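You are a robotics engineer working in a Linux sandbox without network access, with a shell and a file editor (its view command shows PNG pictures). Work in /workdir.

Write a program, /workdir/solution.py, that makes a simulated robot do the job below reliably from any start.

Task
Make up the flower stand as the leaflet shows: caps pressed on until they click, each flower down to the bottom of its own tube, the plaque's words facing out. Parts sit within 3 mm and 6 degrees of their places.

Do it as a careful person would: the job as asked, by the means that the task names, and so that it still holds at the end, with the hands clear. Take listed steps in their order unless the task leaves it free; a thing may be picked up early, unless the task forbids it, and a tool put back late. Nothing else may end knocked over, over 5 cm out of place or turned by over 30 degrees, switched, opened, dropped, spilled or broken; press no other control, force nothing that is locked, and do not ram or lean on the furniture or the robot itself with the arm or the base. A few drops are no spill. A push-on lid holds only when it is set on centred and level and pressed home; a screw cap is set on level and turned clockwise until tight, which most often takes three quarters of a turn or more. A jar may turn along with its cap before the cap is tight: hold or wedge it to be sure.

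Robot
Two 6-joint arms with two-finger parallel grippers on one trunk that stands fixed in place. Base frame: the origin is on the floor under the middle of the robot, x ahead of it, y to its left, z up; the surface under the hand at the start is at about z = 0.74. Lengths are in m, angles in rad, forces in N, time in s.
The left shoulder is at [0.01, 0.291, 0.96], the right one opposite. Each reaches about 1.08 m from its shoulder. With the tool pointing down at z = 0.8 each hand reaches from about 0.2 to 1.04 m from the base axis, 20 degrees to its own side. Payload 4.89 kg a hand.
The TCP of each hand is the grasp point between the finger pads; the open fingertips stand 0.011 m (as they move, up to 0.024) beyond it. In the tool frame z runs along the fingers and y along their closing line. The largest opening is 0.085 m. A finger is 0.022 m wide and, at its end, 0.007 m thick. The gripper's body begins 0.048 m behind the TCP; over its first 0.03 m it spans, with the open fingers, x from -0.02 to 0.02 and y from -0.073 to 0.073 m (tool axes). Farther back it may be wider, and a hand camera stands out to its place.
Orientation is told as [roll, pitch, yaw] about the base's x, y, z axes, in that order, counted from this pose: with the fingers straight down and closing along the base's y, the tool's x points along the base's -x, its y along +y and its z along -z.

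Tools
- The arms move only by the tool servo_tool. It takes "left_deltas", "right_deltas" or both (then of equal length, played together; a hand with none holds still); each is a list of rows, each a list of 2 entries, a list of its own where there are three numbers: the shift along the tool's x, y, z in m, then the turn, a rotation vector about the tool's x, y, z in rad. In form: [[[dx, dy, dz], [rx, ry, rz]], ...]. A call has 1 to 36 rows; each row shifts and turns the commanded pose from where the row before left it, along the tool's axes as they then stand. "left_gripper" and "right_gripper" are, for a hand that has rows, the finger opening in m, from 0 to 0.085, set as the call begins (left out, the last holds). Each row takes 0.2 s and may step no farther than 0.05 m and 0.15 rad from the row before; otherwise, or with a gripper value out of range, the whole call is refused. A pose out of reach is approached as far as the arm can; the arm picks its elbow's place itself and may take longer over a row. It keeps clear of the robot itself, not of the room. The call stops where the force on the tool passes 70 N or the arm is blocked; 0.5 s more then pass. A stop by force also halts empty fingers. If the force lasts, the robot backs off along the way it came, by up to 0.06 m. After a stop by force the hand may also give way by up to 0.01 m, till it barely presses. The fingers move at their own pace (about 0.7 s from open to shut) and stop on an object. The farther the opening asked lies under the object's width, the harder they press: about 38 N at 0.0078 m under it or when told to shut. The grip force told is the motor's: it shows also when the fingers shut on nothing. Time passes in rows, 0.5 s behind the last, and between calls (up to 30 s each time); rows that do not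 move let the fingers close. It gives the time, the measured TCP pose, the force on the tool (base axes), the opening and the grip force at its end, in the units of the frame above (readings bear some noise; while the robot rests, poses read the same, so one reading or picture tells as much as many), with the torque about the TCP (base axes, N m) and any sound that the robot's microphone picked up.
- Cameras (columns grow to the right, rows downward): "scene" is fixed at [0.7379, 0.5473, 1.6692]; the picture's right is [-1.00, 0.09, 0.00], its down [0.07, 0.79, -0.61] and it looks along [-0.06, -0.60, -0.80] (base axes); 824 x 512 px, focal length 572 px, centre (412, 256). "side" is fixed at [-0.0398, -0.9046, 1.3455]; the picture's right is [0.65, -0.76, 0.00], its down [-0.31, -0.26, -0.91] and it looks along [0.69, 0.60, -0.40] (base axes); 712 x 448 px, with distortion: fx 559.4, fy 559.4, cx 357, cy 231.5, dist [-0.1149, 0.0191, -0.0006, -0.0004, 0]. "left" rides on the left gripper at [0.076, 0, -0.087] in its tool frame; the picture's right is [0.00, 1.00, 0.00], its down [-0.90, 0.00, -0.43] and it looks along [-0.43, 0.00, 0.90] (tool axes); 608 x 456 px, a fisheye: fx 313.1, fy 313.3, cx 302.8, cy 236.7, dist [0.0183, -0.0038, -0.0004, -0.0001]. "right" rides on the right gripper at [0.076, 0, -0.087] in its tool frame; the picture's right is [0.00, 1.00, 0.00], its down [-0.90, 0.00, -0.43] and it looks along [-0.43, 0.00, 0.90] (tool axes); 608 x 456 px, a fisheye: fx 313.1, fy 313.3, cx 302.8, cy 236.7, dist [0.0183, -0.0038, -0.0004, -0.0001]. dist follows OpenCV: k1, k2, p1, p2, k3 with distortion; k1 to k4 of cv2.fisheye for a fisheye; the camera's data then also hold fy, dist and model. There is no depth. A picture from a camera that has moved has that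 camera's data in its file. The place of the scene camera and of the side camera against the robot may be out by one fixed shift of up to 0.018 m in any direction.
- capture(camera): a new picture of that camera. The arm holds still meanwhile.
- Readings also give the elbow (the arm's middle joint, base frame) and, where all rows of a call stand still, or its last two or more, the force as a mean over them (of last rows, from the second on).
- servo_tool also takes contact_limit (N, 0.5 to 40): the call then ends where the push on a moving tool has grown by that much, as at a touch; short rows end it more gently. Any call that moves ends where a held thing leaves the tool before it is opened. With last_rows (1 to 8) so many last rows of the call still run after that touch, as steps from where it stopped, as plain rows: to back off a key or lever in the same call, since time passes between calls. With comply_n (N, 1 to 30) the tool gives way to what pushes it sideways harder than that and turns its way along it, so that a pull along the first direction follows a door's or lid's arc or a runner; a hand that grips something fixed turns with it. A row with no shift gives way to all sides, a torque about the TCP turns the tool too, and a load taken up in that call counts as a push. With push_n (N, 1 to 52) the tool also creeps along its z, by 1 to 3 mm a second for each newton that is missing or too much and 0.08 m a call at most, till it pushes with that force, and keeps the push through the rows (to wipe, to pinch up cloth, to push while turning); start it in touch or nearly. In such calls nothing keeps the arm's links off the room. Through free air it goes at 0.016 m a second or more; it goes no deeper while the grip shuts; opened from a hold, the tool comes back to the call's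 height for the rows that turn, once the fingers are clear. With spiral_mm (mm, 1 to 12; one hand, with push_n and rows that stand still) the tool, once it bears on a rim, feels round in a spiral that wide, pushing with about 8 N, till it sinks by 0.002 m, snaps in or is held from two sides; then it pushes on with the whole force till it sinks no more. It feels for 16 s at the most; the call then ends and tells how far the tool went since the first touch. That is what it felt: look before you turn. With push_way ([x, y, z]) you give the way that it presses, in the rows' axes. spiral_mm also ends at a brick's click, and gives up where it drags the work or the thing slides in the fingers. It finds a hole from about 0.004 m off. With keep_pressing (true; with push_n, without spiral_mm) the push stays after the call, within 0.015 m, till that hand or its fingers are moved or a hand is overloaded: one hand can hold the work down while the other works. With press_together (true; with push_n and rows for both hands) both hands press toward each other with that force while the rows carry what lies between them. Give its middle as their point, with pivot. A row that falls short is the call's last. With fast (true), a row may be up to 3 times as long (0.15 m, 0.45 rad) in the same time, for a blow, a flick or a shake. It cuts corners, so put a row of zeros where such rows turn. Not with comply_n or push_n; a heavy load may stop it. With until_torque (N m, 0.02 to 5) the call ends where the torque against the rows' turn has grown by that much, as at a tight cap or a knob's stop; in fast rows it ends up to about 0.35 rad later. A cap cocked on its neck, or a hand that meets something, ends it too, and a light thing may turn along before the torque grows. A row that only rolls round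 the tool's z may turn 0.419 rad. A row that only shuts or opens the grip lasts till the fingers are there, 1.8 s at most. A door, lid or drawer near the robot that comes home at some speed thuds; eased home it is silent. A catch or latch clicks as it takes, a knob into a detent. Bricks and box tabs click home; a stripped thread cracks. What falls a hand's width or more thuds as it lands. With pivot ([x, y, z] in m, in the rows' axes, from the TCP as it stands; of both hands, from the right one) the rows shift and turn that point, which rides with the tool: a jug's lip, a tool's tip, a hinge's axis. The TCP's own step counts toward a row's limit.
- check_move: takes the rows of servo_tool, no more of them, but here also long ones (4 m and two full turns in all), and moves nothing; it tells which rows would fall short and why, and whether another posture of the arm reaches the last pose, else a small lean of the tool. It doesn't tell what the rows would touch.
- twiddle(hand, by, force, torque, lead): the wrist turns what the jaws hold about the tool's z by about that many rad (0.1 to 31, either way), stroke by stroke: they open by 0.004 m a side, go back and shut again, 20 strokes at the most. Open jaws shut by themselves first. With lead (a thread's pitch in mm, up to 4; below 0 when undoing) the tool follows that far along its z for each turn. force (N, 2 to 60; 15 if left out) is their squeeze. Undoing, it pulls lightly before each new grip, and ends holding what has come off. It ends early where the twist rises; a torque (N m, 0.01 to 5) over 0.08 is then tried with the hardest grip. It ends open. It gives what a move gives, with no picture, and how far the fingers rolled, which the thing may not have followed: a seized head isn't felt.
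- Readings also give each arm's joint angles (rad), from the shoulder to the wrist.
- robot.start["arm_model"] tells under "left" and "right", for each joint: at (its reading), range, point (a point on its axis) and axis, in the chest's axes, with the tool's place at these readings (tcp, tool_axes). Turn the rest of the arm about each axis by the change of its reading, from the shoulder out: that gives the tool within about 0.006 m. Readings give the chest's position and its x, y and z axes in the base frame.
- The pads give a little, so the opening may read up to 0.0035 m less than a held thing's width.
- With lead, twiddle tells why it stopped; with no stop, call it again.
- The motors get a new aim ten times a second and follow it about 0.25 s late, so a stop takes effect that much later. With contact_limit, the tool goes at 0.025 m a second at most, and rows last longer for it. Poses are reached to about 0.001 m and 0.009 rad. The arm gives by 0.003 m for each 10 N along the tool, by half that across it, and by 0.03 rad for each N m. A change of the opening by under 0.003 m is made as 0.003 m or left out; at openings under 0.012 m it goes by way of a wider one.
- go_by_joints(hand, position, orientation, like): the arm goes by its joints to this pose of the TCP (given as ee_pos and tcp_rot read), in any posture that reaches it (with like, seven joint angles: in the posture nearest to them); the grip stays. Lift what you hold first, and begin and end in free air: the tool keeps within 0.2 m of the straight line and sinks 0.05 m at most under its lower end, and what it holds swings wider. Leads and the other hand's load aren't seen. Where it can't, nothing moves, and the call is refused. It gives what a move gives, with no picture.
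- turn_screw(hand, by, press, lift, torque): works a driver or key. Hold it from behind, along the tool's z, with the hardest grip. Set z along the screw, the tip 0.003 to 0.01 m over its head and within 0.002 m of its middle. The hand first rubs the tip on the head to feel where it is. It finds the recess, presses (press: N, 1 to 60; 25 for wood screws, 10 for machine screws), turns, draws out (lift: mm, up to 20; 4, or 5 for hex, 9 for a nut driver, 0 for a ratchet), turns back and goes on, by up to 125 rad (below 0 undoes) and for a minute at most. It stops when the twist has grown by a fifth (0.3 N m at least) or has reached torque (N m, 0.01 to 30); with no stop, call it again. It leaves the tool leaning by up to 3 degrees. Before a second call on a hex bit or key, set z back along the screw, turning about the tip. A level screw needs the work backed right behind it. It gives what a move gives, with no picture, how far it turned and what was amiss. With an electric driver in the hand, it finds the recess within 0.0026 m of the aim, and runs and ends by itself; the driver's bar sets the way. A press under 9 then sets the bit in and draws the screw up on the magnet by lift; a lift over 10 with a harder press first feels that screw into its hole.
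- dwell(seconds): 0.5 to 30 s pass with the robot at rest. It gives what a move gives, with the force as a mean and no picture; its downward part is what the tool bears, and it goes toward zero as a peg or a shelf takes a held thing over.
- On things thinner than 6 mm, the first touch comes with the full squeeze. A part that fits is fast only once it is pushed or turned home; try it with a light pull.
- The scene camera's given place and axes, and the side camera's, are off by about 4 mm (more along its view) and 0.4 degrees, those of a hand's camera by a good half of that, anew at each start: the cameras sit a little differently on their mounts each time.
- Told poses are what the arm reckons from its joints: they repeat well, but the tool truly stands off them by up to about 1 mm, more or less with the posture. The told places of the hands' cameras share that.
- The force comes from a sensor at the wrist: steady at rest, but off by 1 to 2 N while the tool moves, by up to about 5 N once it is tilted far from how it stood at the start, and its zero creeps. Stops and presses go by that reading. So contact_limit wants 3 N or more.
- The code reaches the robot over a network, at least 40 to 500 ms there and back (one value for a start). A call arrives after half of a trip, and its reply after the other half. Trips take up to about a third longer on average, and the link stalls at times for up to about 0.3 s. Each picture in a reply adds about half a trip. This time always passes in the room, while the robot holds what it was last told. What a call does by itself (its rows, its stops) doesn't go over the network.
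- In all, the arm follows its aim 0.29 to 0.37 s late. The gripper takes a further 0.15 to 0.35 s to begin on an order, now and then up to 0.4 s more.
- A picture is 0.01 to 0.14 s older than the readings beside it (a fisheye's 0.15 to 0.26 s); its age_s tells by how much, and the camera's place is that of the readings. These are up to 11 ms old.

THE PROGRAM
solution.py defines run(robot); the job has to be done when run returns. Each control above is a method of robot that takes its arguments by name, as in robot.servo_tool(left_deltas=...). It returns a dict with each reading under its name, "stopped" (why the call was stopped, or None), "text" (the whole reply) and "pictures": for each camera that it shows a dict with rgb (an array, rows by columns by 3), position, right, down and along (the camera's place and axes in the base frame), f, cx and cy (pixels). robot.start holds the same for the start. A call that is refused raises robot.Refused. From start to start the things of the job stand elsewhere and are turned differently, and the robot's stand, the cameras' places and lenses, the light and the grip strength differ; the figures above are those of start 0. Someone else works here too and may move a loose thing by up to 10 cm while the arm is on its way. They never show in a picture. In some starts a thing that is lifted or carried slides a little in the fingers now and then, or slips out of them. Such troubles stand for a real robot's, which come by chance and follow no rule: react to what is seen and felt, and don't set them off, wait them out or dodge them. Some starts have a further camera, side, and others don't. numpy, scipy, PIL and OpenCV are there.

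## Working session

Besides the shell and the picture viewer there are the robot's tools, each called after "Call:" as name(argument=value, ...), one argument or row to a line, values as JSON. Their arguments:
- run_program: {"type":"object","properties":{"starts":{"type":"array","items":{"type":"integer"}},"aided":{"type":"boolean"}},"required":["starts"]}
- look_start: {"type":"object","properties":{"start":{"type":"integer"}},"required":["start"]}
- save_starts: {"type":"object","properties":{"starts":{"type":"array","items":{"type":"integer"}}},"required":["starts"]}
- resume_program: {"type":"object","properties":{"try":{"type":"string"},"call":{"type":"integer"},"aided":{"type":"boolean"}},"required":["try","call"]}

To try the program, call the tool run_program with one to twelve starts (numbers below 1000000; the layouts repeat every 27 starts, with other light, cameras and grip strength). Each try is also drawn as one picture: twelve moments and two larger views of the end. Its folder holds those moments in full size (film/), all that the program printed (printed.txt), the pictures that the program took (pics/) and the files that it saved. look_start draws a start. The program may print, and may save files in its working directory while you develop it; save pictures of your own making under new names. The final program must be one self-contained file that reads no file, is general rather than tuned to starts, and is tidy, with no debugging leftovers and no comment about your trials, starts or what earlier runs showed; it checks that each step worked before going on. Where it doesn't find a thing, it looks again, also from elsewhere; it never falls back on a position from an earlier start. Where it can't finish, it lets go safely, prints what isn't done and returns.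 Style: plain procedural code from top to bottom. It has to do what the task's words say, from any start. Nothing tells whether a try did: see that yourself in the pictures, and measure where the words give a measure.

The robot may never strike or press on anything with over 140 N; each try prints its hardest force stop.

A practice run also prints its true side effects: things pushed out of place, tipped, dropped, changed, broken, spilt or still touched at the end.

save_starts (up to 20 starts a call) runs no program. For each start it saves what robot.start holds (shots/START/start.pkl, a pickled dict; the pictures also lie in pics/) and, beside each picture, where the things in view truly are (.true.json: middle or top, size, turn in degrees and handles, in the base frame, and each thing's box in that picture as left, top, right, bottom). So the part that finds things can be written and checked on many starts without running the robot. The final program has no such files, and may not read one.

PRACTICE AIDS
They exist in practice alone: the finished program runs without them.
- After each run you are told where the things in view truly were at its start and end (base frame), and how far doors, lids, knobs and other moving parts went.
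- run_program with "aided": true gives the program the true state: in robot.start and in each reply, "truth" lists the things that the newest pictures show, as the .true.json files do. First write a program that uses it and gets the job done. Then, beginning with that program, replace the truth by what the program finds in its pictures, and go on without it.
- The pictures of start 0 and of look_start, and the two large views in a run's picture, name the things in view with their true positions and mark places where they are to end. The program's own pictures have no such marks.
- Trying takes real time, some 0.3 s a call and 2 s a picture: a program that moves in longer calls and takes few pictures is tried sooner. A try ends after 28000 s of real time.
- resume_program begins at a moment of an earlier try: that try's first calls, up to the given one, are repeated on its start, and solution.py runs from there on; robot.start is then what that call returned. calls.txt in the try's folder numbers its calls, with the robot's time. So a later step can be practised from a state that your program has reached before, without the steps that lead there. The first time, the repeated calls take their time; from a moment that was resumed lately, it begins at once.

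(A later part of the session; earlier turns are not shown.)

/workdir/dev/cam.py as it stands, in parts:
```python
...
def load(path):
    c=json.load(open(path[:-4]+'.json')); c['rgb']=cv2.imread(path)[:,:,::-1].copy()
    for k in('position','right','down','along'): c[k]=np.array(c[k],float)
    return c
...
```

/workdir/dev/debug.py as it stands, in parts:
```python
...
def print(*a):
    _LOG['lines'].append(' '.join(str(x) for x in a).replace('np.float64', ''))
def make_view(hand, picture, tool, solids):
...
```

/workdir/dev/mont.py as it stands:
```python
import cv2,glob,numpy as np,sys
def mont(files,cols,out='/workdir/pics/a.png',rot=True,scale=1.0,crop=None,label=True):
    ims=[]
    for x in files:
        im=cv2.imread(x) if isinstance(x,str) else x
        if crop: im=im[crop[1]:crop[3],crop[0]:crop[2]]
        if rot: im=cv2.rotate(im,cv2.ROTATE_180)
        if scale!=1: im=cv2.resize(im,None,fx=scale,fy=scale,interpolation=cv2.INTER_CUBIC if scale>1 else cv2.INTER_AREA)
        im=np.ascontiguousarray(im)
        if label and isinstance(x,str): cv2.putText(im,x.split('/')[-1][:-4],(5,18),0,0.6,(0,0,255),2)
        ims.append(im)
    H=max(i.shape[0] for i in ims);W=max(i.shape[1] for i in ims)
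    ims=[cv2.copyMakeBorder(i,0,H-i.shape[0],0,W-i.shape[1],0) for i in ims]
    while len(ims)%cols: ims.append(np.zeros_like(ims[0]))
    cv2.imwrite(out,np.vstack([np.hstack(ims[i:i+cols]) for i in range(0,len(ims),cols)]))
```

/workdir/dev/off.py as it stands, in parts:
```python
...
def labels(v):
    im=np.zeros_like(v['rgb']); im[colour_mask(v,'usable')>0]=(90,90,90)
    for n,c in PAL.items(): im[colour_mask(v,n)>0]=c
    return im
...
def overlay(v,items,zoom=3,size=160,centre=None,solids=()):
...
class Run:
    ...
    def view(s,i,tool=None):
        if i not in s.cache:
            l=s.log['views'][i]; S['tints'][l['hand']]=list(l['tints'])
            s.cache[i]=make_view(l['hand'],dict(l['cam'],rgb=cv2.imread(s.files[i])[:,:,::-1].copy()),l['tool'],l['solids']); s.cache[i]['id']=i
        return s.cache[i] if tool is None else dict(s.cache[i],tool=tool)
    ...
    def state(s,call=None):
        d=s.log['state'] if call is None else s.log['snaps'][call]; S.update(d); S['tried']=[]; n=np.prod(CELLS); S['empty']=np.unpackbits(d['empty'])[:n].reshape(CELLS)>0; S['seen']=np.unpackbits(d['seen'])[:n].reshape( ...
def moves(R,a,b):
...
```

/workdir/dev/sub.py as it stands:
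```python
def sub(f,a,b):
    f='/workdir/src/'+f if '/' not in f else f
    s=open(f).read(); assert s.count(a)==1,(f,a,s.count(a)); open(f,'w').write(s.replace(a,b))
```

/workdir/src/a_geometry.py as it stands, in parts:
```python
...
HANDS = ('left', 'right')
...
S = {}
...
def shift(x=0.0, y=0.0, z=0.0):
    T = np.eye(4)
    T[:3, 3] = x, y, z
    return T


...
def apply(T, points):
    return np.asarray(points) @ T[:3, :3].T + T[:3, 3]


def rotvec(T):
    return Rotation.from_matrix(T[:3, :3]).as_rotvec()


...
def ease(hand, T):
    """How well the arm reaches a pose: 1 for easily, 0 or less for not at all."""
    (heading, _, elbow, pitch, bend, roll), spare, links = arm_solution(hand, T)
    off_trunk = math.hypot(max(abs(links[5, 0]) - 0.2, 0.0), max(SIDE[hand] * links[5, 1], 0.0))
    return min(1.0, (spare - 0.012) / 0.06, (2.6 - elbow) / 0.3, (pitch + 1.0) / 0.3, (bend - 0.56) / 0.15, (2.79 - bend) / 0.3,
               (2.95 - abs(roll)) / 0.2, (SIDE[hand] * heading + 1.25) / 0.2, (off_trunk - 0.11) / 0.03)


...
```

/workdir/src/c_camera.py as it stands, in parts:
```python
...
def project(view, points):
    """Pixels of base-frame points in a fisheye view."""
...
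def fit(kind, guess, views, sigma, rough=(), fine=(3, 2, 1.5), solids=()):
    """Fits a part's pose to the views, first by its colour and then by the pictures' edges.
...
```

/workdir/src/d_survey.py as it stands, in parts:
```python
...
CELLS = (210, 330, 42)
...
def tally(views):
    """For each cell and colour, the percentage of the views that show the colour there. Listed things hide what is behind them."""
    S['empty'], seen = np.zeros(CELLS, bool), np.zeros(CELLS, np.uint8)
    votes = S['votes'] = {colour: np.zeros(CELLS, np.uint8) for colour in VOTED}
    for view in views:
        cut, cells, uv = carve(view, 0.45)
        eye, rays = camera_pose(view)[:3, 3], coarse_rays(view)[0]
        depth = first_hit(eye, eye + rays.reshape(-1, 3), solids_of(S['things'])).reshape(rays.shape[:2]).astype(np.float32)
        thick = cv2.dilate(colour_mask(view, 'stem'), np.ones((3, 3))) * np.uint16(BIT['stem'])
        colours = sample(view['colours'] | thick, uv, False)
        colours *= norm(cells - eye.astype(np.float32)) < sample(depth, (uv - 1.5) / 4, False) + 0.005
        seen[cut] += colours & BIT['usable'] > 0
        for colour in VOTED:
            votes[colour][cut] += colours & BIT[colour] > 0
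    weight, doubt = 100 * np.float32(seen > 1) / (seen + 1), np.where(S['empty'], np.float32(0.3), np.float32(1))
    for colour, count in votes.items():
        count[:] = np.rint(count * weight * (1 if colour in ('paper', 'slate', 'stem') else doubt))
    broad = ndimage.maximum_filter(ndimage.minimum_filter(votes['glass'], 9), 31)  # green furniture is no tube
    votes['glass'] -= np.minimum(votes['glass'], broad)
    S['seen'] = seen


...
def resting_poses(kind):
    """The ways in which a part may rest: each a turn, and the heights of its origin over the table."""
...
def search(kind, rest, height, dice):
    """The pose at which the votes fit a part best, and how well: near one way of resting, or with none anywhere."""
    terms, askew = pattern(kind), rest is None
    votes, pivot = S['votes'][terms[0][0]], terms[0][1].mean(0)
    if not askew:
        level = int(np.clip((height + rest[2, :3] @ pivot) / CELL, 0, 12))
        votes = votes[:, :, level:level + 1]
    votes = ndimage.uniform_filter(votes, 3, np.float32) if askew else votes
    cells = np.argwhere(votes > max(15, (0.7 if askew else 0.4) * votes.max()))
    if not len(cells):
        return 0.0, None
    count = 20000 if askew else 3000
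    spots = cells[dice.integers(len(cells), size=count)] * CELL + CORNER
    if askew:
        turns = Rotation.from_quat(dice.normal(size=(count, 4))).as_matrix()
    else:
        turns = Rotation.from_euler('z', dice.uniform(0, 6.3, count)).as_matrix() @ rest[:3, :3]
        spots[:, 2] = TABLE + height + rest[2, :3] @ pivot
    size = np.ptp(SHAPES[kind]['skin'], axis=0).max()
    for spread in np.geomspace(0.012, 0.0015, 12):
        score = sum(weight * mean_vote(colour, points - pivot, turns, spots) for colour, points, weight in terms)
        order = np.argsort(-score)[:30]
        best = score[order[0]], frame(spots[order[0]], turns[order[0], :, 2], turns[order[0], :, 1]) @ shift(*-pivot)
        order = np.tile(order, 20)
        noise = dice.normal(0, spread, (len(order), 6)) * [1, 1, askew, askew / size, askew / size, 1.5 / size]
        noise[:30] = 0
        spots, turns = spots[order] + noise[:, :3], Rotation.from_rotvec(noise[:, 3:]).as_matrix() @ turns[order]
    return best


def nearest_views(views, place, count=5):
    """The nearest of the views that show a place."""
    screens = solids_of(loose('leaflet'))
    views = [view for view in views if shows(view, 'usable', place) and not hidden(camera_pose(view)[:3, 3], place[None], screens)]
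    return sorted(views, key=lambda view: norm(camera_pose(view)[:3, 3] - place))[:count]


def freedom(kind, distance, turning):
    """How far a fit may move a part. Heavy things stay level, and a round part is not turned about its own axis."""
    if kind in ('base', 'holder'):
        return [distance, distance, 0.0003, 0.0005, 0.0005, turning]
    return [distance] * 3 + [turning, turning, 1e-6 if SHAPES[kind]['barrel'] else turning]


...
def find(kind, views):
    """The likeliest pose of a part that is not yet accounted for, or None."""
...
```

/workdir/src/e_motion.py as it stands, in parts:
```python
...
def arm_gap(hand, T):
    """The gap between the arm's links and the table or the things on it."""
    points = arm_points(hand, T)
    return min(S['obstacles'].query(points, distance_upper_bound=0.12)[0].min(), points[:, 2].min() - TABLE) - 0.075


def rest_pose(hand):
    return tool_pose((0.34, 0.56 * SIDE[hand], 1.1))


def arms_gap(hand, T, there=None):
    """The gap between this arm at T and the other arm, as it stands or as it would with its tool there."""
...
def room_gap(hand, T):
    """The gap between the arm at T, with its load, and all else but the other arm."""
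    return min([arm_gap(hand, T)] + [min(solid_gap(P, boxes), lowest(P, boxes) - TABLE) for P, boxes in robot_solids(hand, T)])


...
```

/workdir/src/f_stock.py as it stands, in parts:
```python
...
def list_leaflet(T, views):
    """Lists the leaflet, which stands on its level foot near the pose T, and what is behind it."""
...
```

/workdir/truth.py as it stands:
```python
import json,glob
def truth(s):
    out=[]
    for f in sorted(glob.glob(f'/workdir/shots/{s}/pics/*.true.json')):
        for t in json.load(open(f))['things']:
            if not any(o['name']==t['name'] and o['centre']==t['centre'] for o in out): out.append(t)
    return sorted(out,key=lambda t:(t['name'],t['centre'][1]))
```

```bash
cd /workdir; cat > /tmp/a.py <<'EOF'
exec(open('/workdir/dev/off.py').read())
R=Run('043_start32'); R.state()
for t in S['things']: print(t['kind'],t['T'][:3,3].round(3),t['T'][:3,2])
moves(R,0,20)
for h in HANDS:
    T=S['aim'][h]; print(h,T[:3,3],room_gap(h,T),arm_gap(h,T),ease(h,T),room_gap(h,rest_pose(h)),arm_gap(h,rest_pose(h)),arms_gap(h,T))
P=S['obstacles'].data; print(P[P[:,2]>0.93][::200])
ims=[overlay(R.view(i),[(t['kind'],t['T']) for t in S['things'] if t['kind'] in('leaflet',)],1,None) for i in range(12)]
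mont(ims,4,scale=0.65)
EOF
python /tmp/a.py
```

```text
leaflet [ 0.27 -0.41  0.88] [-0.5  -0.    0.87]
backdrop [ 0.35 -0.41  0.74] [0. 0. 1.]
base [ 0.77 -0.08  0.77] [0. 0. 1.]
rail [ 0.65 -0.01  0.75] [-0.02  0.    1.  ]
post [0.71 0.31 0.78] [0.   0.01 1.  ]
post [ 0.86 -0.    0.78] [-0. -0.  1.]
block [ 0.72 -0.38  0.77] [-0. -0.  1.]
plaque [ 0.72 -0.38  0.77] [-0. -0.  1.]
tube [0.88 0.28 0.81] [0.01 0.   1.  ]
tube [0.89 0.1  0.81] [-0.02  0.03  1.  ]
tube [0.88 0.22 0.81] [-0.02 -0.03  1.  ]
tube [0.89 0.16 0.81] [0.   0.02 1.  ]
cap [0.72 0.12 0.75] [0.01 0.01 1.  ]
cap [0.57 0.14 0.75] [-0.01 -0.01  1.  ]
cap [0.68 0.37 0.75] [-0.   -0.01  1.  ]
cap [0.79 0.31 0.75] [ 0.   -0.01  1.  ]
rose [ 0.51 -0.26  0.74] [0.97 0.23 0.12]
gerbera [ 0.82 -0.01  0.74] [ 0.28 -0.95  0.14]
carnation [ 1.03 -0.02  0.85] [-0.41 -0.79 -0.46]
1 L0 l 12 [ 439.8  470.  1070. ] miss [-0.2  0.   0. ] [ 4. -3.  4.] F [0.7, -0.1, 0.4] w85.0  
1 L0 r 12 [ 439.5 -470.1 1069.9] miss [-0.5 -0.1 -0.1] [ 2. -2.  0.] F [0.1, 0.3, 0.0] w85.0  
4 L0 l 7 [ 650.6  489.1 1069.8] miss [ 0.6 -0.9 -0.2] [-2.  2.  0.] F [-0.2, 0.1, 0.3] w85.0  
4 L0 r 7 [ 650.6 -490.3 1069.2] miss [ 0.6 -0.3 -0.8] [ 0. -2.  2.] F [0.4, -0.7, -0.2] w85.0  
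7 L0 l 6 [ 839.7  479.4 1070.7] miss [-0.3 -0.6  0.7] [0. 2. 3.] F [0.5, 0.1, 0.7] w85.0  
7 L0 r 6 [ 839.8 -479.8 1070.1] miss [-0.2  0.2  0.1] [ 1. -1. -5.] F [0.5, -0.2, 0.0] w85.0  
10 L0 l 10 [ 809.7  170.  1070.1] miss [-0.3  0.   0.1] [-1.  4. -6.] F [0.2, 0.1, 0.6] w85.0  
10 L0 r 10 [ 810.  -170.5 1069.5] miss [ 0.  -0.5 -0.5] [-2.  1. -2.] F [0.6, -0.6, 0.0] w85.0  
13 L0 l 6 [ 629.4  160.6 1069.5] miss [-0.6  0.6 -0.5] [ 0.  1. -1.] F [0.5, 0.4, 0.2] w85.0  
13 L0 r 6 [ 629.9 -160.9 1069.8] miss [-0.1 -0.9 -0.2] [ 2. -1.  4.] F [0.5, -0.6, -1.3] w85.0  
16 L0 l 6 [ 439.7  160.3 1070.2] miss [-0.3  0.3  0.2] [ 2. -0. -1.] F [0.4, 0.1, 0.1] w85.0  
16 L0 r 6 [ 439.4 -160.5 1069.9] miss [-0.6 -0.5 -0.1] [ 2. -3.  4.] F [0.4, -0.6, -0.2] w85.0  
20 L3 l 15 [ 340.   560.4 1099.6] miss [ 0.   0.4 -0.4] [2. 0. 0.] F [0.7, -0.1, 0.3] w85.0  
21 L3 r 1 [ 439.9 -160.5 1069.7] miss [-0.1 -0.5 -0.3] [ 2. -1.  4.] F [0.7, -0.9, 0.3] w85.0 {'contact_limit': 8} 
22 L4 r 1 [ 439.9 -160.5 1069.7] miss [-0.1 -0.5 -0.3] [ 2. -1.  4.] F [0.5, -0.6, 0.7] w85.0 {'contact_limit': 8} 
23 L5 r 1 [ 439.9 -160.5 1069.7] miss [-0.1 -0.5 -0.3] [ 2. -1.  4.] F [0.9, -1.1, 0.8] w85.0 {'contact_limit': 8} 
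24 L6 r 1 [ 439.9 -160.5 1069.7] miss [-0.1 -0.5 -0.3] [ 2. -1.  4.] F [0.8, -0.9, 0.7] w85.0 {'contact_limit': 8} 
25 L7 r 1 [ 439.9 -160.5 1069.7] miss [-0.1 -0.5 -0.3] [ 2. -1.  4.] F [0.7, -0.8, 0.6] w85.0 {'contact_limit': 8} 
26 L8 r 1 [ 439.9 -160.5 1069.7] miss [-0.1 -0.5 -0.3] [ 2. -1.  4.] F [0.6, -0.6, 0.7] w85.0 {'contact_limit': 8} 
27 L9 r 1 [ 439.9 -160.5 1069.7] miss [-0.1 -0.5 -0.3] [ 2. -1.  4.] F [0.4, -0.8, 0.7] w85.0 {'contact_limit': 8} 
28 L10 r 1 [ 439.9 -160.5 1069.7] miss [-0.1 -0.5 -0.3] [ 2. -1.  4.] F [0.7, -0.7, 0.5] w85.0 {'contact_limit': 8} 
left [0.34 0.56 1.1 ] 0.03 0.14499999999999996 1.0 0.03 0.14499999999999996 0.3263624210489249
right [ 0.44 -0.16  1.07] 0.03 0.14499999999999996 1.0 -0.03624372855304374 -0.03624372855304374 0.3263624210489249
[[ 0.59 -0.79  0.93]
 [ 0.77 -0.76  0.93]
 [ 0.2  -0.5   1.  ]
 [ 0.19 -0.23  1.02]
 [ 0.23 -0.39  0.95]
 [ 0.58  0.43  1.19]
 [ 0.58  0.34  0.99]
 [ 0.58  0.25  1.13]
 [ 0.58  0.16  0.94]
 [ 0.58  0.07  1.07]
 [ 0.58 -0.01  1.2 ]
 [ 0.58 -0.11  1.01]
 [ 0.58 -0.19  1.14]
 [ 0.58 -0.29  0.95]
 [ 0.58 -0.37  1.08]
 [ 0.58 -0.46  1.21]
 [ 0.58 -0.55  1.02]
 [ 0.58 -0.63  1.15]
 [ 0.58 -0.73  0.96]
 [ 0.58 -0.81  1.09]
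 [ 0.58 -0.9   1.22]
 [ 0.58 -0.99  1.03]
 [ 0.58 -1.08  1.16]
 [ 0.58 -1.17  0.97]
 [ 0.58 -1.26  1.1 ]
 [ 0.58  0.37  1.23]
 [ 0.58  0.28  1.04]
 [ 0.58  0.19  1.17]
 [ 0.58  0.1   0.98]
 [ 0.58  0.01  1.11]
 [ 0.58 -0.07  1.24]
 [ 0.58 -0.17  1.05]
 [ 0.58 -0.25  1.19]
 [ 0.58 -0.35  0.99]
 [ 0.58 -0.43  1.13]
 [ 0.58 -0.53  0.94]
 [ 0.58 -0.61  1.07]
 [ 0.58 -0.69  1.2 ]
 [ 0.58 -0.79  1.01]
 [ 0.58 -0.87  1.14]
 [ 0.58 -0.97  0.95]
 [ 0.58 -1.05  1.08]
 [ 0.58 -1.14  1.21]
 [ 0.58 -1.23  1.02]]
```

View /workdir/pics/a.png

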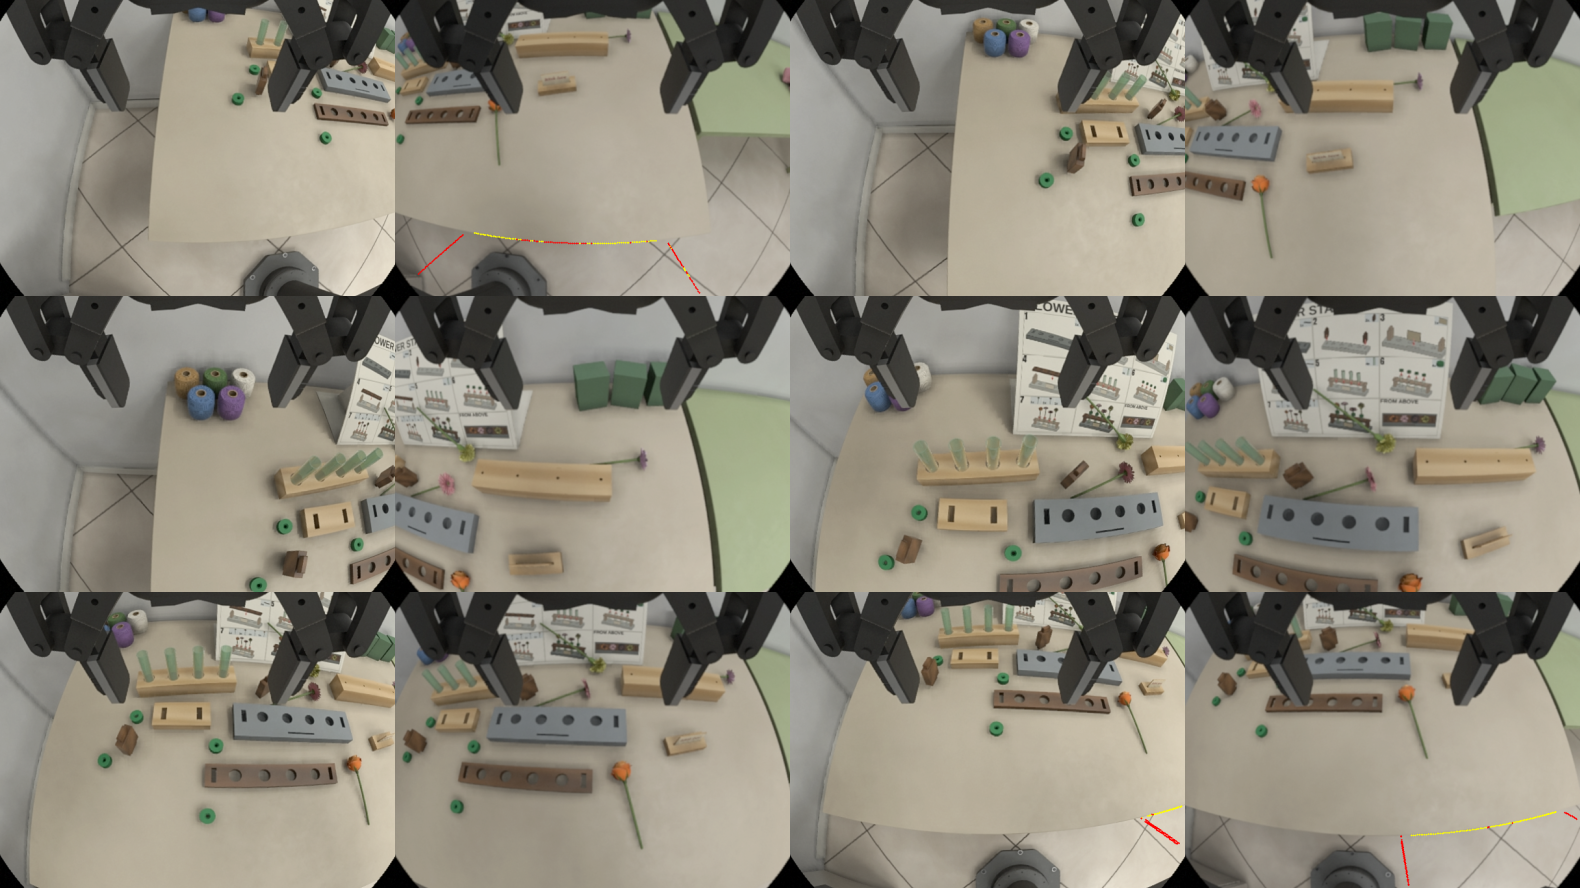

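```bash
cd /workdir; cat > /tmp/a.py <<'EOF'
exec(open('/workdir/dev/off.py').read())
for run in sorted(glob.glob('/workdir/runs/04[123]_start*')):
    L=pickle.load(open(run+'/log.pkl','rb')); st=L['state']
    lf=[t for t in st['things'] if t['kind']=='leaflet']; B=[t for t in st['things'] if t['kind']=='base'][0]['T']
    fs=[round(float(f['support']),2) for f in L['fits'] if f['kind']=='leaflet']
    if lf:
        T=lf[0]['T']; print(run[-11:],apply(T,(0,0,-0.157)).round(3),np.degrees(np.arctan2(T[1,0],T[0,0])).round(1),'base',B[:2,3],fs[:1],fs[-1:])
    else: print(run,'none',fs)
R=Run('043_start32'); S['mount']={h:np.eye(4) for h in HANDS}
mont([labels(R.view(i)) for i in (1,3,5,6,7,8,9,11)],4,scale=0.65)
EOF
python /tmp/a.py
```

```text
041_start28 [ 0.81 -0.06  0.75] -87.7 base [ 0.62 -0.05] [0.74] [0.87]
041_start29 [ 0.83 -0.06  0.75] -90.6 base [0.61 0.05] [0.81] [0.92]
041_start35 [0.92 0.03 0.75] -95.1 base [ 0.7  -0.02] [0.91] [0.92]
041_start37 [ 1.17 -0.15  0.75] 93.1 base [ 0.68 -0.12] [0.93] [0.44]
041_start39 [ 1.18 -0.15  0.75] 89.6 base [ 0.7  -0.09] [0.35] [0.4]
041_start41 [ 0.93 -0.06  0.75] -90.8 base [ 0.7 -0.1] [0.86] [0.86]
041_start42 [ 0.8  -0.04  0.75] -89.0 base [ 0.6 -0.1] [0.66] [0.89]
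041_start45 [0.92 0.07 0.75] -91.0 base [0.73 0.03] [0.85] [0.92]
042_start43 [0.81 0.02 0.75] -90.6 base [0.51 0.09] [0.69] [0.92]
042_start46 [ 0.87 -0.08  0.75] -93.6 base [ 0.66 -0.07] [0.8] [0.94]
042_start47 [ 1.16 -0.09  0.75] 92.7 base [ 0.72 -0.02] [0.36] [0.37]
042_start48 [ 0.87 -0.06  0.75] -91.7 base [ 0.66 -0.09] [0.66] [0.91]
042_start49 [0.92 0.01 0.75] -90.3 base [0.73 0.05] [0.93] [0.96]
042_start50 [0.98 0.07 0.75] -87.9 base [0.75 0.09] [0.97] [0.94]
042_start62 [0.92 0.03 0.75] -95.3 base [ 0.7  -0.02] [0.76] [0.94]
042_start66 [ 1.19 -0.09  0.75] 92.3 base [ 0.7  -0.09] [0.53] [0.36]
043_start30 [ 0.83 -0.08  0.75] -89.4 base [ 0.61 -0.06] [0.83] [0.91]
043_start31 [0.97 0.01 0.75] -87.8 base [0.76 0.02] [0.94] [0.97]
043_start32 [ 0.35 -0.41  0.75] 90.1 base [ 0.77 -0.08] [0.55] [0.58]
043_start33 [ 0.87 -0.1   0.75] -91.8 base [ 0.67 -0.15] [0.74] [0.95]
043_start34 [0.81 0.1  0.75] -89.8 base [0.61 0.09] [0.74] [0.9]
043_start36 [ 0.85 -0.18  0.75] -94.9 base [ 0.65 -0.07] [0.77] [0.89]
043_start38 [0.96 0.1  0.75] -91.7 base [0.74 0.02] [0.04] [0.95]
043_start40 [0.88 0.02 0.75] -90.4 base [0.64 0.05] [0.71] [0.94]
043_start51 [0.92 0.09 0.75] -88.1 base [0.71 0.04] [0.83] [0.96]
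043_start53 [0.81 0.02 0.75] -90.0 base [0.61 0.05] [0.52] [0.86]
043_start75 [ 0.87 -0.06  0.75] -91.8 base [ 0.66 -0.09] [0.94] [0.92]
043_start93 [ 1.14 -0.22  0.75] 62.8 base [ 0.7  -0.09] [0.38] [0.37]
```

View /workdir/pics/a.png

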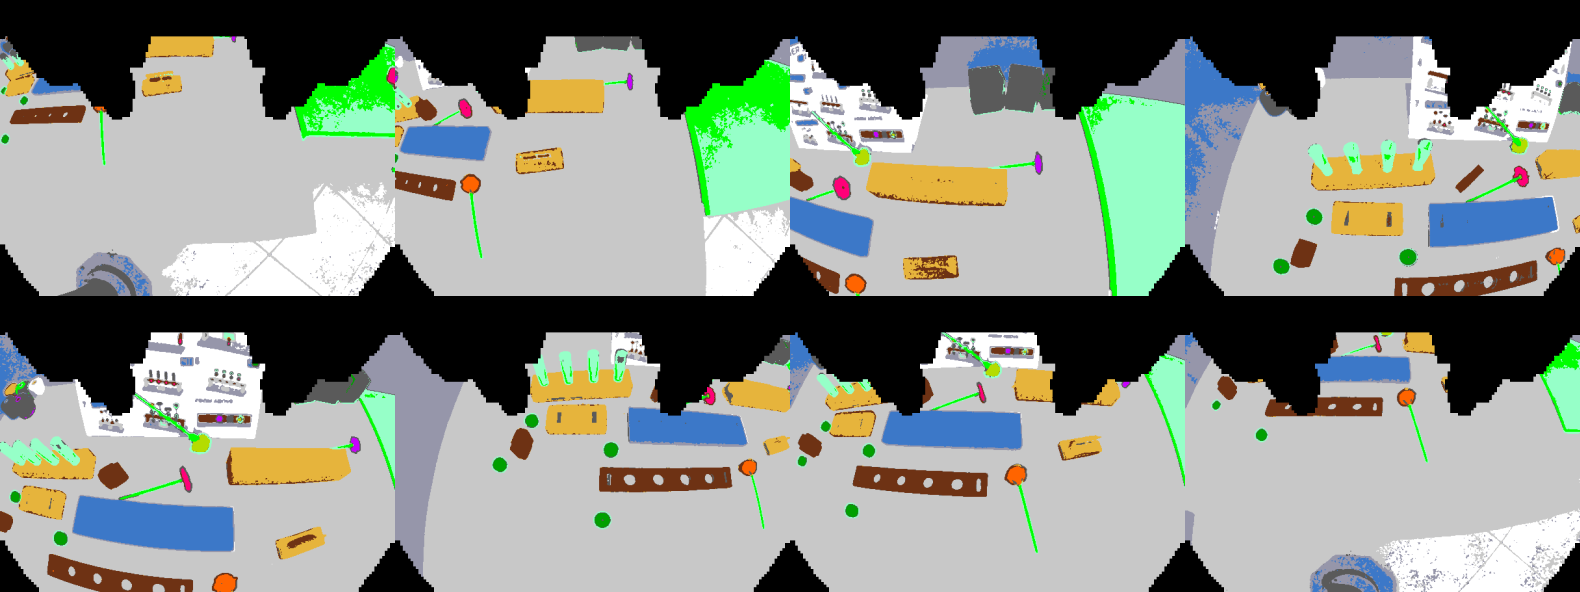

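```bash
cd /workdir; cat > /tmp/e.py <<'EOF'
exec(open('/workdir/dev/sub.py').read())
sub('d_survey.py', """        turns = Rotation.from_euler('z', dice.uniform(0, 6.3, count)).as_matrix() @ rest[:3, :3]
""", """        span = 0.3 if kind == 'leaflet' else np.pi  # the leaflet faces the robot
        turns = Rotation.from_euler('z', dice.uniform(-span, span, count) - np.pi / 2).as_matrix() @ rest[:3, :3]
""")
EOF
python /tmp/e.py; cat > /tmp/a.py <<'EOF'
exec(open('/workdir/dev/off.py').read())
runs=sorted(glob.glob('/workdir/runs/04[123]_start*')+glob.glob('/workdir/runs/03[567]_start*'))[int(sys.argv[1])::2]
for run in runs:
    if not glob.glob(run+'/log.pkl'): continue
    R=Run(run.split('/')[-1]); M=S['mount']; S['mount']={h:np.eye(4) for h in HANDS}
    V=[R.view(i) for i in range(12)]; S['things']=[]; tally(V); S['dbg']=[]
    T=find('leaflet',V)
    if T is None: print(run[-11:],'none',[d[2:4] for d in S['dbg']]); continue
    list_leaflet(T,V); T=S['things'][0]['T']; S['mount']=M; S['things']=[]; list_leaflet(T,V); T2=S['things'][0]['T']
    print(run[-11:],[d[2:4] for d in S['dbg']],apply(T,(0,0,-0.157)).round(3)*1e3,apply(T2,(0,0,-0.157)).round(3)*1e3,np.degrees(np.arctan2(T2[1,0],T2[0,0])).round(1),round(fit('leaflet',T2,V,freedom('leaflet',0.004,0.01),(),(4,2))[1],2))
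EOF
python /tmp/a.py 0 > /tmp/o0 & python /tmp/a.py 1 > /tmp/o1; wait; sort /tmp/o0 /tmp/o1 | sed 's/np.float64//g'
```

```text
/035_start3 [(0.45, (0.79))] [833. -78. 746.] [833. -77. 746.] -89.2 0.94
/035_start4 [(0.42, (0.96))] [973.   6. 746.] [972.   6. 746.] -87.7 0.95
/035_start6 [(0.46, (0.84))] [866. -98. 746.] [866. -97. 746.] -91.7 0.91
/035_start7 [(0.46, (0.73))] [813.  96. 746.] [812.  97. 746.] -89.9 0.92
/036_start0 [(0.42, (0.78))] [ 925. -151.  746.] [ 927. -148.  746.] -91.6 0.88
/036_start5 [(0.36, (0.89))] [979. -96. 746.] [977. -95. 746.] -90.9 0.91
/036_start9 [(0.43, (0.91))] [ 856. -178.  746.] [ 853. -176.  746.] -94.9 0.9
/037_start0 [(0.42, (0.78))] [ 926. -150.  746.] [ 927. -148.  746.] -91.5 0.88
036_start13 [(0.43, (0.7))] [882.  23. 746.] [881.  19. 746.] -90.4 0.94
036_start17 [(0.48, (0.75))] [876. -70. 746.] [875. -68. 746.] -91.9 0.95
036_start25 [(0.44, (0.95))] [910.  15. 746.] [911.  20. 746.] -90.0 0.92
037_start13 [(0.44, (0.66))] [882.  23. 746.] [882.  19. 746.] -90.3 0.94
037_start16 [(0.46, (0.57))] [804.  16. 746.] [805.  16. 746.] -90.6 0.87
037_start26 [(0.46, (0.82))] [809.  21. 746.] [810.  19. 746.] -89.9 0.88
041_start28 [(0.46, (0.74))] [814. -54. 746.] [814. -54. 746.] -87.7 0.92
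041_start29 [(0.46, (0.81))] [836. -57. 746.] [834. -58. 746.] -90.6 0.9
041_start35 [(0.45, (0.91))] [914.  33. 746.] [917.  32. 746.] -95.3 0.89
041_start37 [(0.46, (0.84))] [ 917. -120.  746.] [ 917. -120.  746.] -88.7 0.91
041_start39 [(0.38, (0.65))] [ 884. -178.  746.] [ 885. -177.  746.] -91.0 0.86
041_start41 [(0.45, (0.86))] [928. -58. 746.] [927. -59. 746.] -90.8 0.92
041_start42 [(0.44, (0.66))] [801. -35. 746.] [803. -37. 746.] -89.0 0.87
041_start45 [(0.46, (0.85))] [923.  67. 746.] [922.  66. 746.] -91.0 0.94
042_start43 [(0.43, (0.69))] [804.  16. 746.] [805.  17. 746.] -90.6 0.9
042_start46 [(0.48, (0.8))] [874. -80. 746.] [872. -81. 746.] -93.6 0.92
042_start47 [(0.4, (0.76))] [909. -33. 746.] [910. -30. 746.] -90.0 0.89
042_start48 [(0.46, (0.66))] [867. -65. 746.] [867. -63. 746.] -91.7 0.91
042_start49 [(0.46, (0.93))] [911.   5. 746.] [916.   7. 746.] -90.3 0.94
042_start50 [(0.42, (0.97))] [972.  68. 746.] [978.  68. 746.] -87.9 0.91
042_start62 [(0.45, (0.97))] [917.  32. 746.] [917.  32. 746.] -95.2 0.93
042_start66 [(0.38, (0.89))] [ 883. -180.  746.] [ 885. -177.  746.] -90.9 0.83
043_start30 [(0.45, (0.83))] [828. -80. 746.] [833. -78. 746.] -89.4 0.89
043_start31 [(0.42, (0.94))] [975.   6. 746.] [973.   6. 746.] -87.6 0.97
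043_start32 none [(0.36, (0.03))]
043_start33 [(0.48, (0.74))] [864. -99. 746.] [866. -98. 746.] -91.8 0.91
043_start34 [(0.47, (0.74))] [812.  99. 746.] [812.  97. 746.] -89.8 0.87
043_start36 [(0.44, (0.77))] [ 855. -178.  746.] [ 852. -177.  746.] -94.9 0.88
043_start38 none [(0.39, (0.04))]
043_start40 [(0.45, (0.71))] [882.  20. 746.] [881.  20. 746.] -90.3 0.92
043_start51 [(0.43, (0.83))] [918.  90. 746.] [919.  90. 746.] -88.1 0.94
043_start53 [(0.46, (0.52))] [808.  19. 746.] [810.  20. 746.] -90.0 0.86
043_start75 [(0.47, (0.94))] [867. -64. 746.] [868. -63. 746.] -91.8 0.91
043_start93 [(0.37, (0.79))] [ 884. -177.  746.] [ 884. -177.  746.] -90.9 0.87
```

```bash
cd /workdir; cat > /tmp/a.py <<'EOF'
exec(open('/workdir/dev/off.py').read())
ims=[]
for run in ('043_start32','043_start38','043_start53'):
    R=Run(run); S['mount']={h:np.eye(4) for h in HANDS}
    V=[R.view(i) for i in range(12)]; S['things']=[]; tally(V); S['dbg']=[]
    sc,T=search('leaflet',*resting_poses('leaflet')[0],np.random.default_rng(0)); print(sc,apply(T,(0,0,-0.157))*1e3,np.degrees(np.arctan2(T[1,0],T[0,0])))
    near=nearest_views(V,T[:3,3]); print([v['id'] for v in near])
    T2,s=fit('leaflet',T,near,freedom('leaflet',0.005,0.1),(10,6,4),(2,1.5)); print(s,apply(T2,(0,0,-0.157))*1e3,rotvec(inv(T)@T2))
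    T3,s=fit('leaflet',T,V,freedom('leaflet',0.004,0.01),(),(8,4,2)); print(s,apply(T3,(0,0,-0.157))*1e3,rotvec(inv(T)@T3))
    ims+=[overlay(V[i],[('leaflet',T)],1,None) for i in (6,7)]
mont(ims,2,scale=0.9)
EOF
python /tmp/a.py
```

```text
0.35714 [ 214.03 -408.98  745.91] -89.02538141057626
[1, 11]
0.029649595687331536 [ 210.14 -412.18  748.33] [-0.03 -0.02 -0.01]
0.03488372093023256 [ 213.71 -407.98  747.29] [-0.01 -0.   -0.01]
0.38831255 [ 215.79 -408.34  745.91] -90.33600258552363
[1, 11]
0.036312849162011177 [ 211.34 -405.32  747.49] [0.   0.03 0.04]
0.046255506607929514 [ 215.92 -406.01  744.32] [-0. -0. -0.]
0.4574081 [795.8   13.82 745.91] -90.80182116940843
[6, 7, 2, 3]
0.5195729537366548 [811.22  18.95 730.19] [ 0.07 -0.01  0.02]
0.8940774487471527 [808.42  19.03 745.22] [ 0.   -0.01  0.01]
```

View /workdir/pics/a.png

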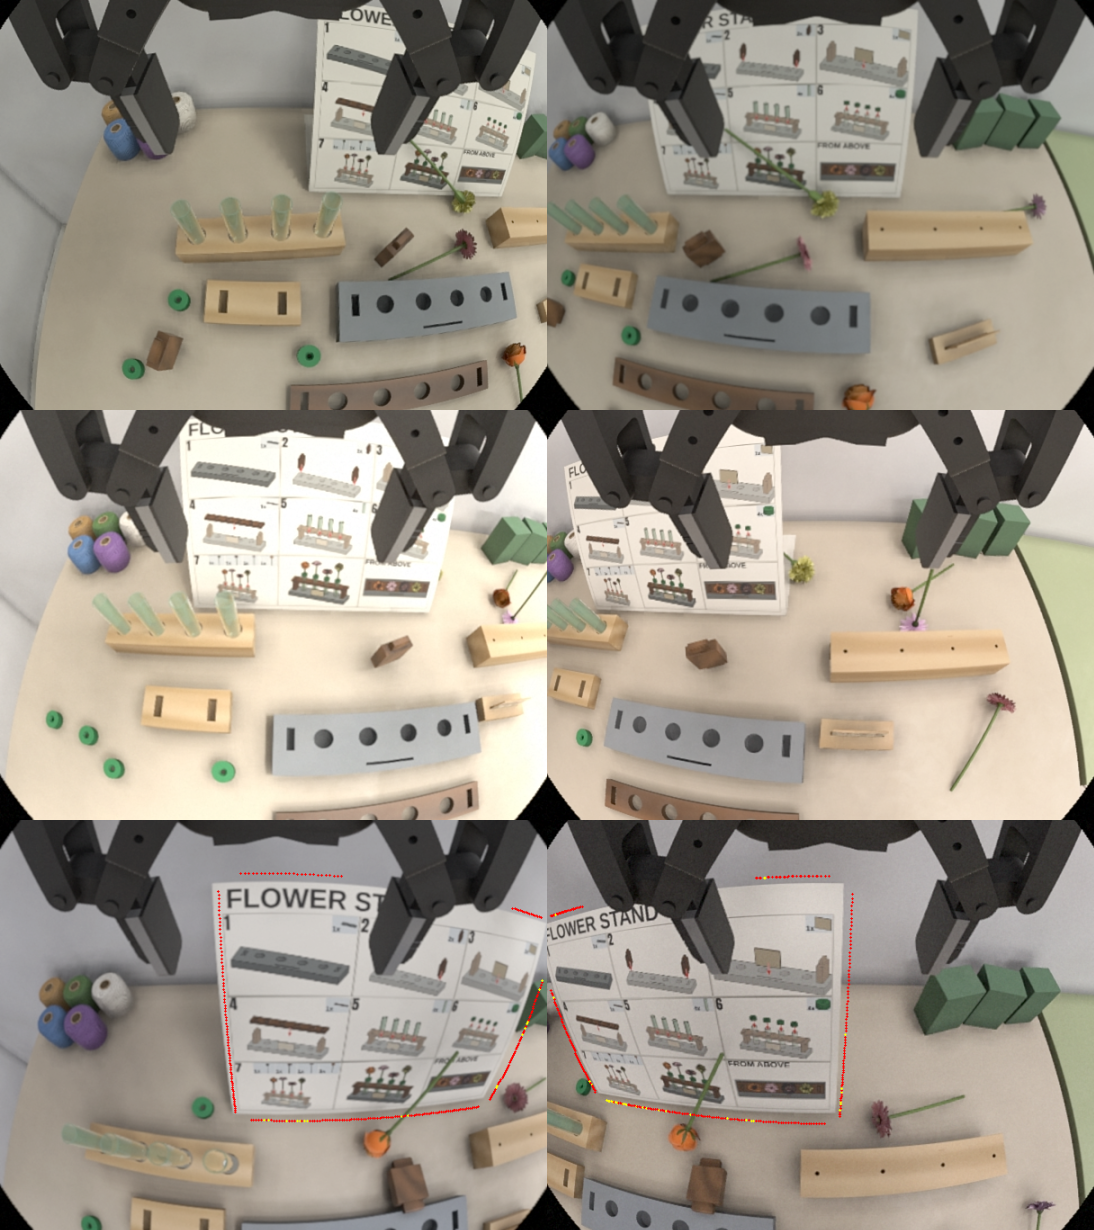

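```bash
cd /workdir; cat > /tmp/e.py <<'EOF'
exec(open('/workdir/dev/sub.py').read())
sub('d_survey.py', """    S['seen'] = seen
""", """    votes['paper'][:CELLS[0] // 3] = 0  # nor is the floor round the robot a leaflet
    S['seen'] = seen
""")
EOF
python /tmp/e.py; cat > /tmp/a.py <<'EOF'
exec(open('/workdir/dev/off.py').read())
for run in ('043_start32','043_start38','043_start93','036_start5'):
    R=Run(run); M=S['mount']; S['mount']={h:np.eye(4) for h in HANDS}
    V=[R.view(i) for i in range(12)]; S['things']=[]; tally(V); S['dbg']=[]
    T=find('leaflet',V)
    list_leaflet(T,V); T=S['things'][0]['T']
    print(run[-11:],[d[2:4] for d in S['dbg']],apply(T,(0,0,-0.157)).round(3)*1e3)
R=Run('043_start36'); R.state(162)
for t in S['things']:
    if t['kind'] in('plaque','block'): print(t['kind'],t['T'].round(3))
for f in R.log['fits']:
    if f['kind'] in ('plaque','holder') and f['line']>36: print(f['line'],f['kind'],round(f['support'],2),f['T'][:3,3]*1e3,f['T'][:3,1])
ids=[i for i,v in enumerate(R.log['views']) if v['line']==37]
P=shift(0.6,-0.36,0.752)
V=nearest_views([R.view(i) for i in ids],P[:3,3],4)
mont([overlay(v,[(t['kind'],t['T']) for t in S['things'] if t['kind'] in('plaque','block')],3,130,P[:3,3]) for v in V]+[cv2.getRectSubPix(cv2.resize(labels(v),None,fx=3,fy=3,interpolation=0),(390,390),tuple(map(float,project(v,P[:3,3])*3))) for v in V],4)
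moves(R,34,37)
EOF
python /tmp/a.py | cut -c1-220 | head -60
```

```text
043_start32 [(0.38, np.float64(0.69))] [970. -96. 746.]
043_start38 [(0.34, np.float64(0.69))] [962.  99. 746.]
043_start93 [(0.37, np.float64(0.79))] [ 884. -177.  746.]
036_start5 [(0.36, np.float64(0.89))] [979. -96. 746.]
plaque [[ 0.01 -1.    0.05  0.67]
 [ 1.    0.02  0.06  0.17]
 [-0.06  0.05  1.    0.76]
 [ 0.    0.    0.    1.  ]]
38 holder 0.47 [683.19 214.56 772.05] [-1. -0.  0.]
38 plaque 0.52 [695.1  159.58 748.43] [-0.1   0.02  0.99]
38 plaque 0.45 [667.04 169.61 761.46] [-1.    0.02  0.05]
38 plaque 0.37 [668.67 245.46 729.08] [-0.98  0.06 -0.18]
43 holder 0.54 [ 630.75 -360.42  771.77] [ 1. -0.  0.]
43 plaque 0.46 [695.39 159.65 748.28] [-0.13  0.01  0.99]
43 plaque 0.36 [666.45 168.46 743.46] [-0.99 -0.   -0.13]
43 plaque 0.37 [666.67 168.59 745.15] [-1.   -0.   -0.09]
45 holder 0.54 [ 630.63 -360.42  771.88] [-1.  0. -0.]
45 plaque 0.37 [ 773.13 -503.6   753.74] [-0.14 -0.1   0.99]
45 plaque 0.26 [ 773.15 -523.39  761.17] [ 0.11 -0.99 -0.03]
45 plaque 0.46 [ 770.55 -280.31  791.59] [0.01 0.03 1.  ]
56 holder 0.55 [ 630.76 -360.43  771.85] [ 1. -0. -0.]
56 plaque 0.51 [695.33 159.68 747.86] [-0.12 -0.    0.99]
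56 plaque 0.48 [ 769.24 -527.18  755.93] [-0.02 -1.    0.08]
56 plaque 0.5 [ 778.26 -526.55  765.03] [-0.01 -1.    0.09]
67 holder 0.53 [ 630.77 -360.2   771.78] [ 1. -0. -0.]
67 plaque 0.5 [695.67 159.9  749.61] [-0.15  0.03  0.99]
67 plaque 0.26 [ 564.8  -358.52  716.6 ] [-0.99  0.08 -0.07]
67 plaque 0.28 [725.07 167.78 738.81] [ 0.99 -0.05  0.09]
70 holder 0.54 [ 630.72 -360.21  771.9 ] [ 1.   -0.01 -0.  ]
70 plaque 0.32 [ 773.01 -504.51  751.63] [-0.02 -0.13  0.99]
70 plaque 0.43 [ 776.08 -280.    796.46] [0.02 0.17 0.99]
70 plaque 0.3 [773.05 166.57 751.74] [-0.1 -1.  -0. ]
74 holder 0.53 [ 630.82 -360.38  771.77] [ 1. -0. -0.]
74 plaque 0.36 [ 776.58 -270.12  747.34] [-0.12 -0.03  0.99]
74 plaque 0.37 [666.79 174.24 742.98] [-0.99 -0.03 -0.11]
74 plaque 0.43 [ 778.46 -526.63  764.86] [-0.01 -1.    0.09]
76 holder 0.52 [ 630.75 -360.37  771.88] [ 1. -0.  0.]
76 plaque 0.32 [ 772.81 -504.87  751.75] [-0.03 -0.13  0.99]
76 plaque 0.35 [ 777.23 -521.44  754.2 ] [-0.   -1.   -0.09]
76 plaque 0.46 [ 768.98 -489.86  796.77] [-0.23  0.    0.97]
80 holder 0.56 [ 630.83 -360.33  771.81] [ 1.   -0.01 -0.  ]
80 plaque 0.3 [690.29 159.87 747.85] [-0.34  0.03  0.94]
80 plaque 0.44 [ 769.36 -526.52  756.14] [-0.   -1.    0.07]
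80 plaque 0.31 [687.17 130.65 733.34] [-0.   -1.    0.09]
130 L34 r 1 [ 632.6 -360.8  868.2] miss [-0.2 -0.5 -1.8] [ 2. -3.  3.] F [0.3, 0.1, 0.2] w26.7 {'right_gripper': 0.027} 
132 L34 r 2 [ 633.  -360.8  838.4] miss [ 0.4 -0.7 -1.6] [-3. -2.  2.] F [0.5, 0.4, 0.9] w26.7  
133 L34 r 2 [ 633.  -360.9  838.4] miss [ 0.4 -0.8 -1.6] [-3. -2.  2.] F [0.5, 0.2, 0.9] w26.7  
134 L34 r 3 [ 632.2 -360.2  839.8] miss [-0.4 -0.1 -0.2] [ 4.  2. -4.] F [0.3, 0.7, 0.7] w26.7  
135 L34 r 8 [ 631.7 -359.8  799. ] miss [-0.9  0.3 -1.2] [ 4.  2. -4.] F [0.6, 0.3, 0.9] w26.7 {'contact_limit': 5} 
137 L35 r 1 [ 631.8 -359.8  799.1] miss [-0.8  0.3 -1.1] [ 4.  2. -4.] F [0.5, 0.0, 0.8] w2.8 {'right_gripper': 0.0} 
138 L36 r 10 [ 632.  -360.1  849.4] miss [-0.6 -0.  -0.8] [ 4.  2. -4.] F [0.2, 0.4, 0.5] w0.0 {'contact_limit': 10} stopped in row 10 (right hand): the held thing left the tool; the commanded pose is now the measured on
139 L37 r 1 [ 632.  -360.1  849.4] miss [0. 0. 0.] [0. 0. 0.] F [0.2, 0.3, 0.5] w14.9 {'right_gripper': 0.015} 
140 L37 r 2 [ 632.1 -360.   852.5] miss [0.1 0.1 0.1] [0. 0. 0.] F [0.3, 0.1, 0.1] w14.9  
141 L37 r 8 [ 632.  -360.2  892.7] miss [-0.1 -0.3  0.3] [0. 0. 0.] F [0.2, 0.4, 0.0] w14.9 {'contact_limit': 10} 
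143 L37 r 18 [ 340.1 -559.6 1100.3] miss [0.1 0.4 0.3] [ 2.  2. -0.] F [0.7, -0.2, 0.3] w14.9  
144 L37 r 1 [ 340.3 -559.6 1100.3] miss [0.3 0.4 0.3] [ 3.  2. -0.] F [0.5, -0.1, 0.2] w85.0 {'right_gripper': 0.085} 
145 L37 l 7 [ 442.   470.3 1069.7] miss [ 2.   0.3 -0.3] [ 4. -0. -2.] F [0.6, 0.2, 0.3] w85.0  
145 L37 r 7 [ 440.4 -470.2 1069.6] miss [ 0.4 -0.2 -0.4] [-2. -0.  2.] F [0.0, -0.2, 0.2] w85.0  
148 L37 l 7 [ 652.1  490.6 1069.8] miss [ 2.1  0.6 -0.2] [-2.  5. -4.] F [0.0, -0.3, -0.1] w85.0  
148 L37 r 7 [ 650.2 -489.5 1069.1] miss [ 0.2  0.5 -0.9] [-3.  2.  2.] F [0.3, 0.0, 0.2] w85.0  
```

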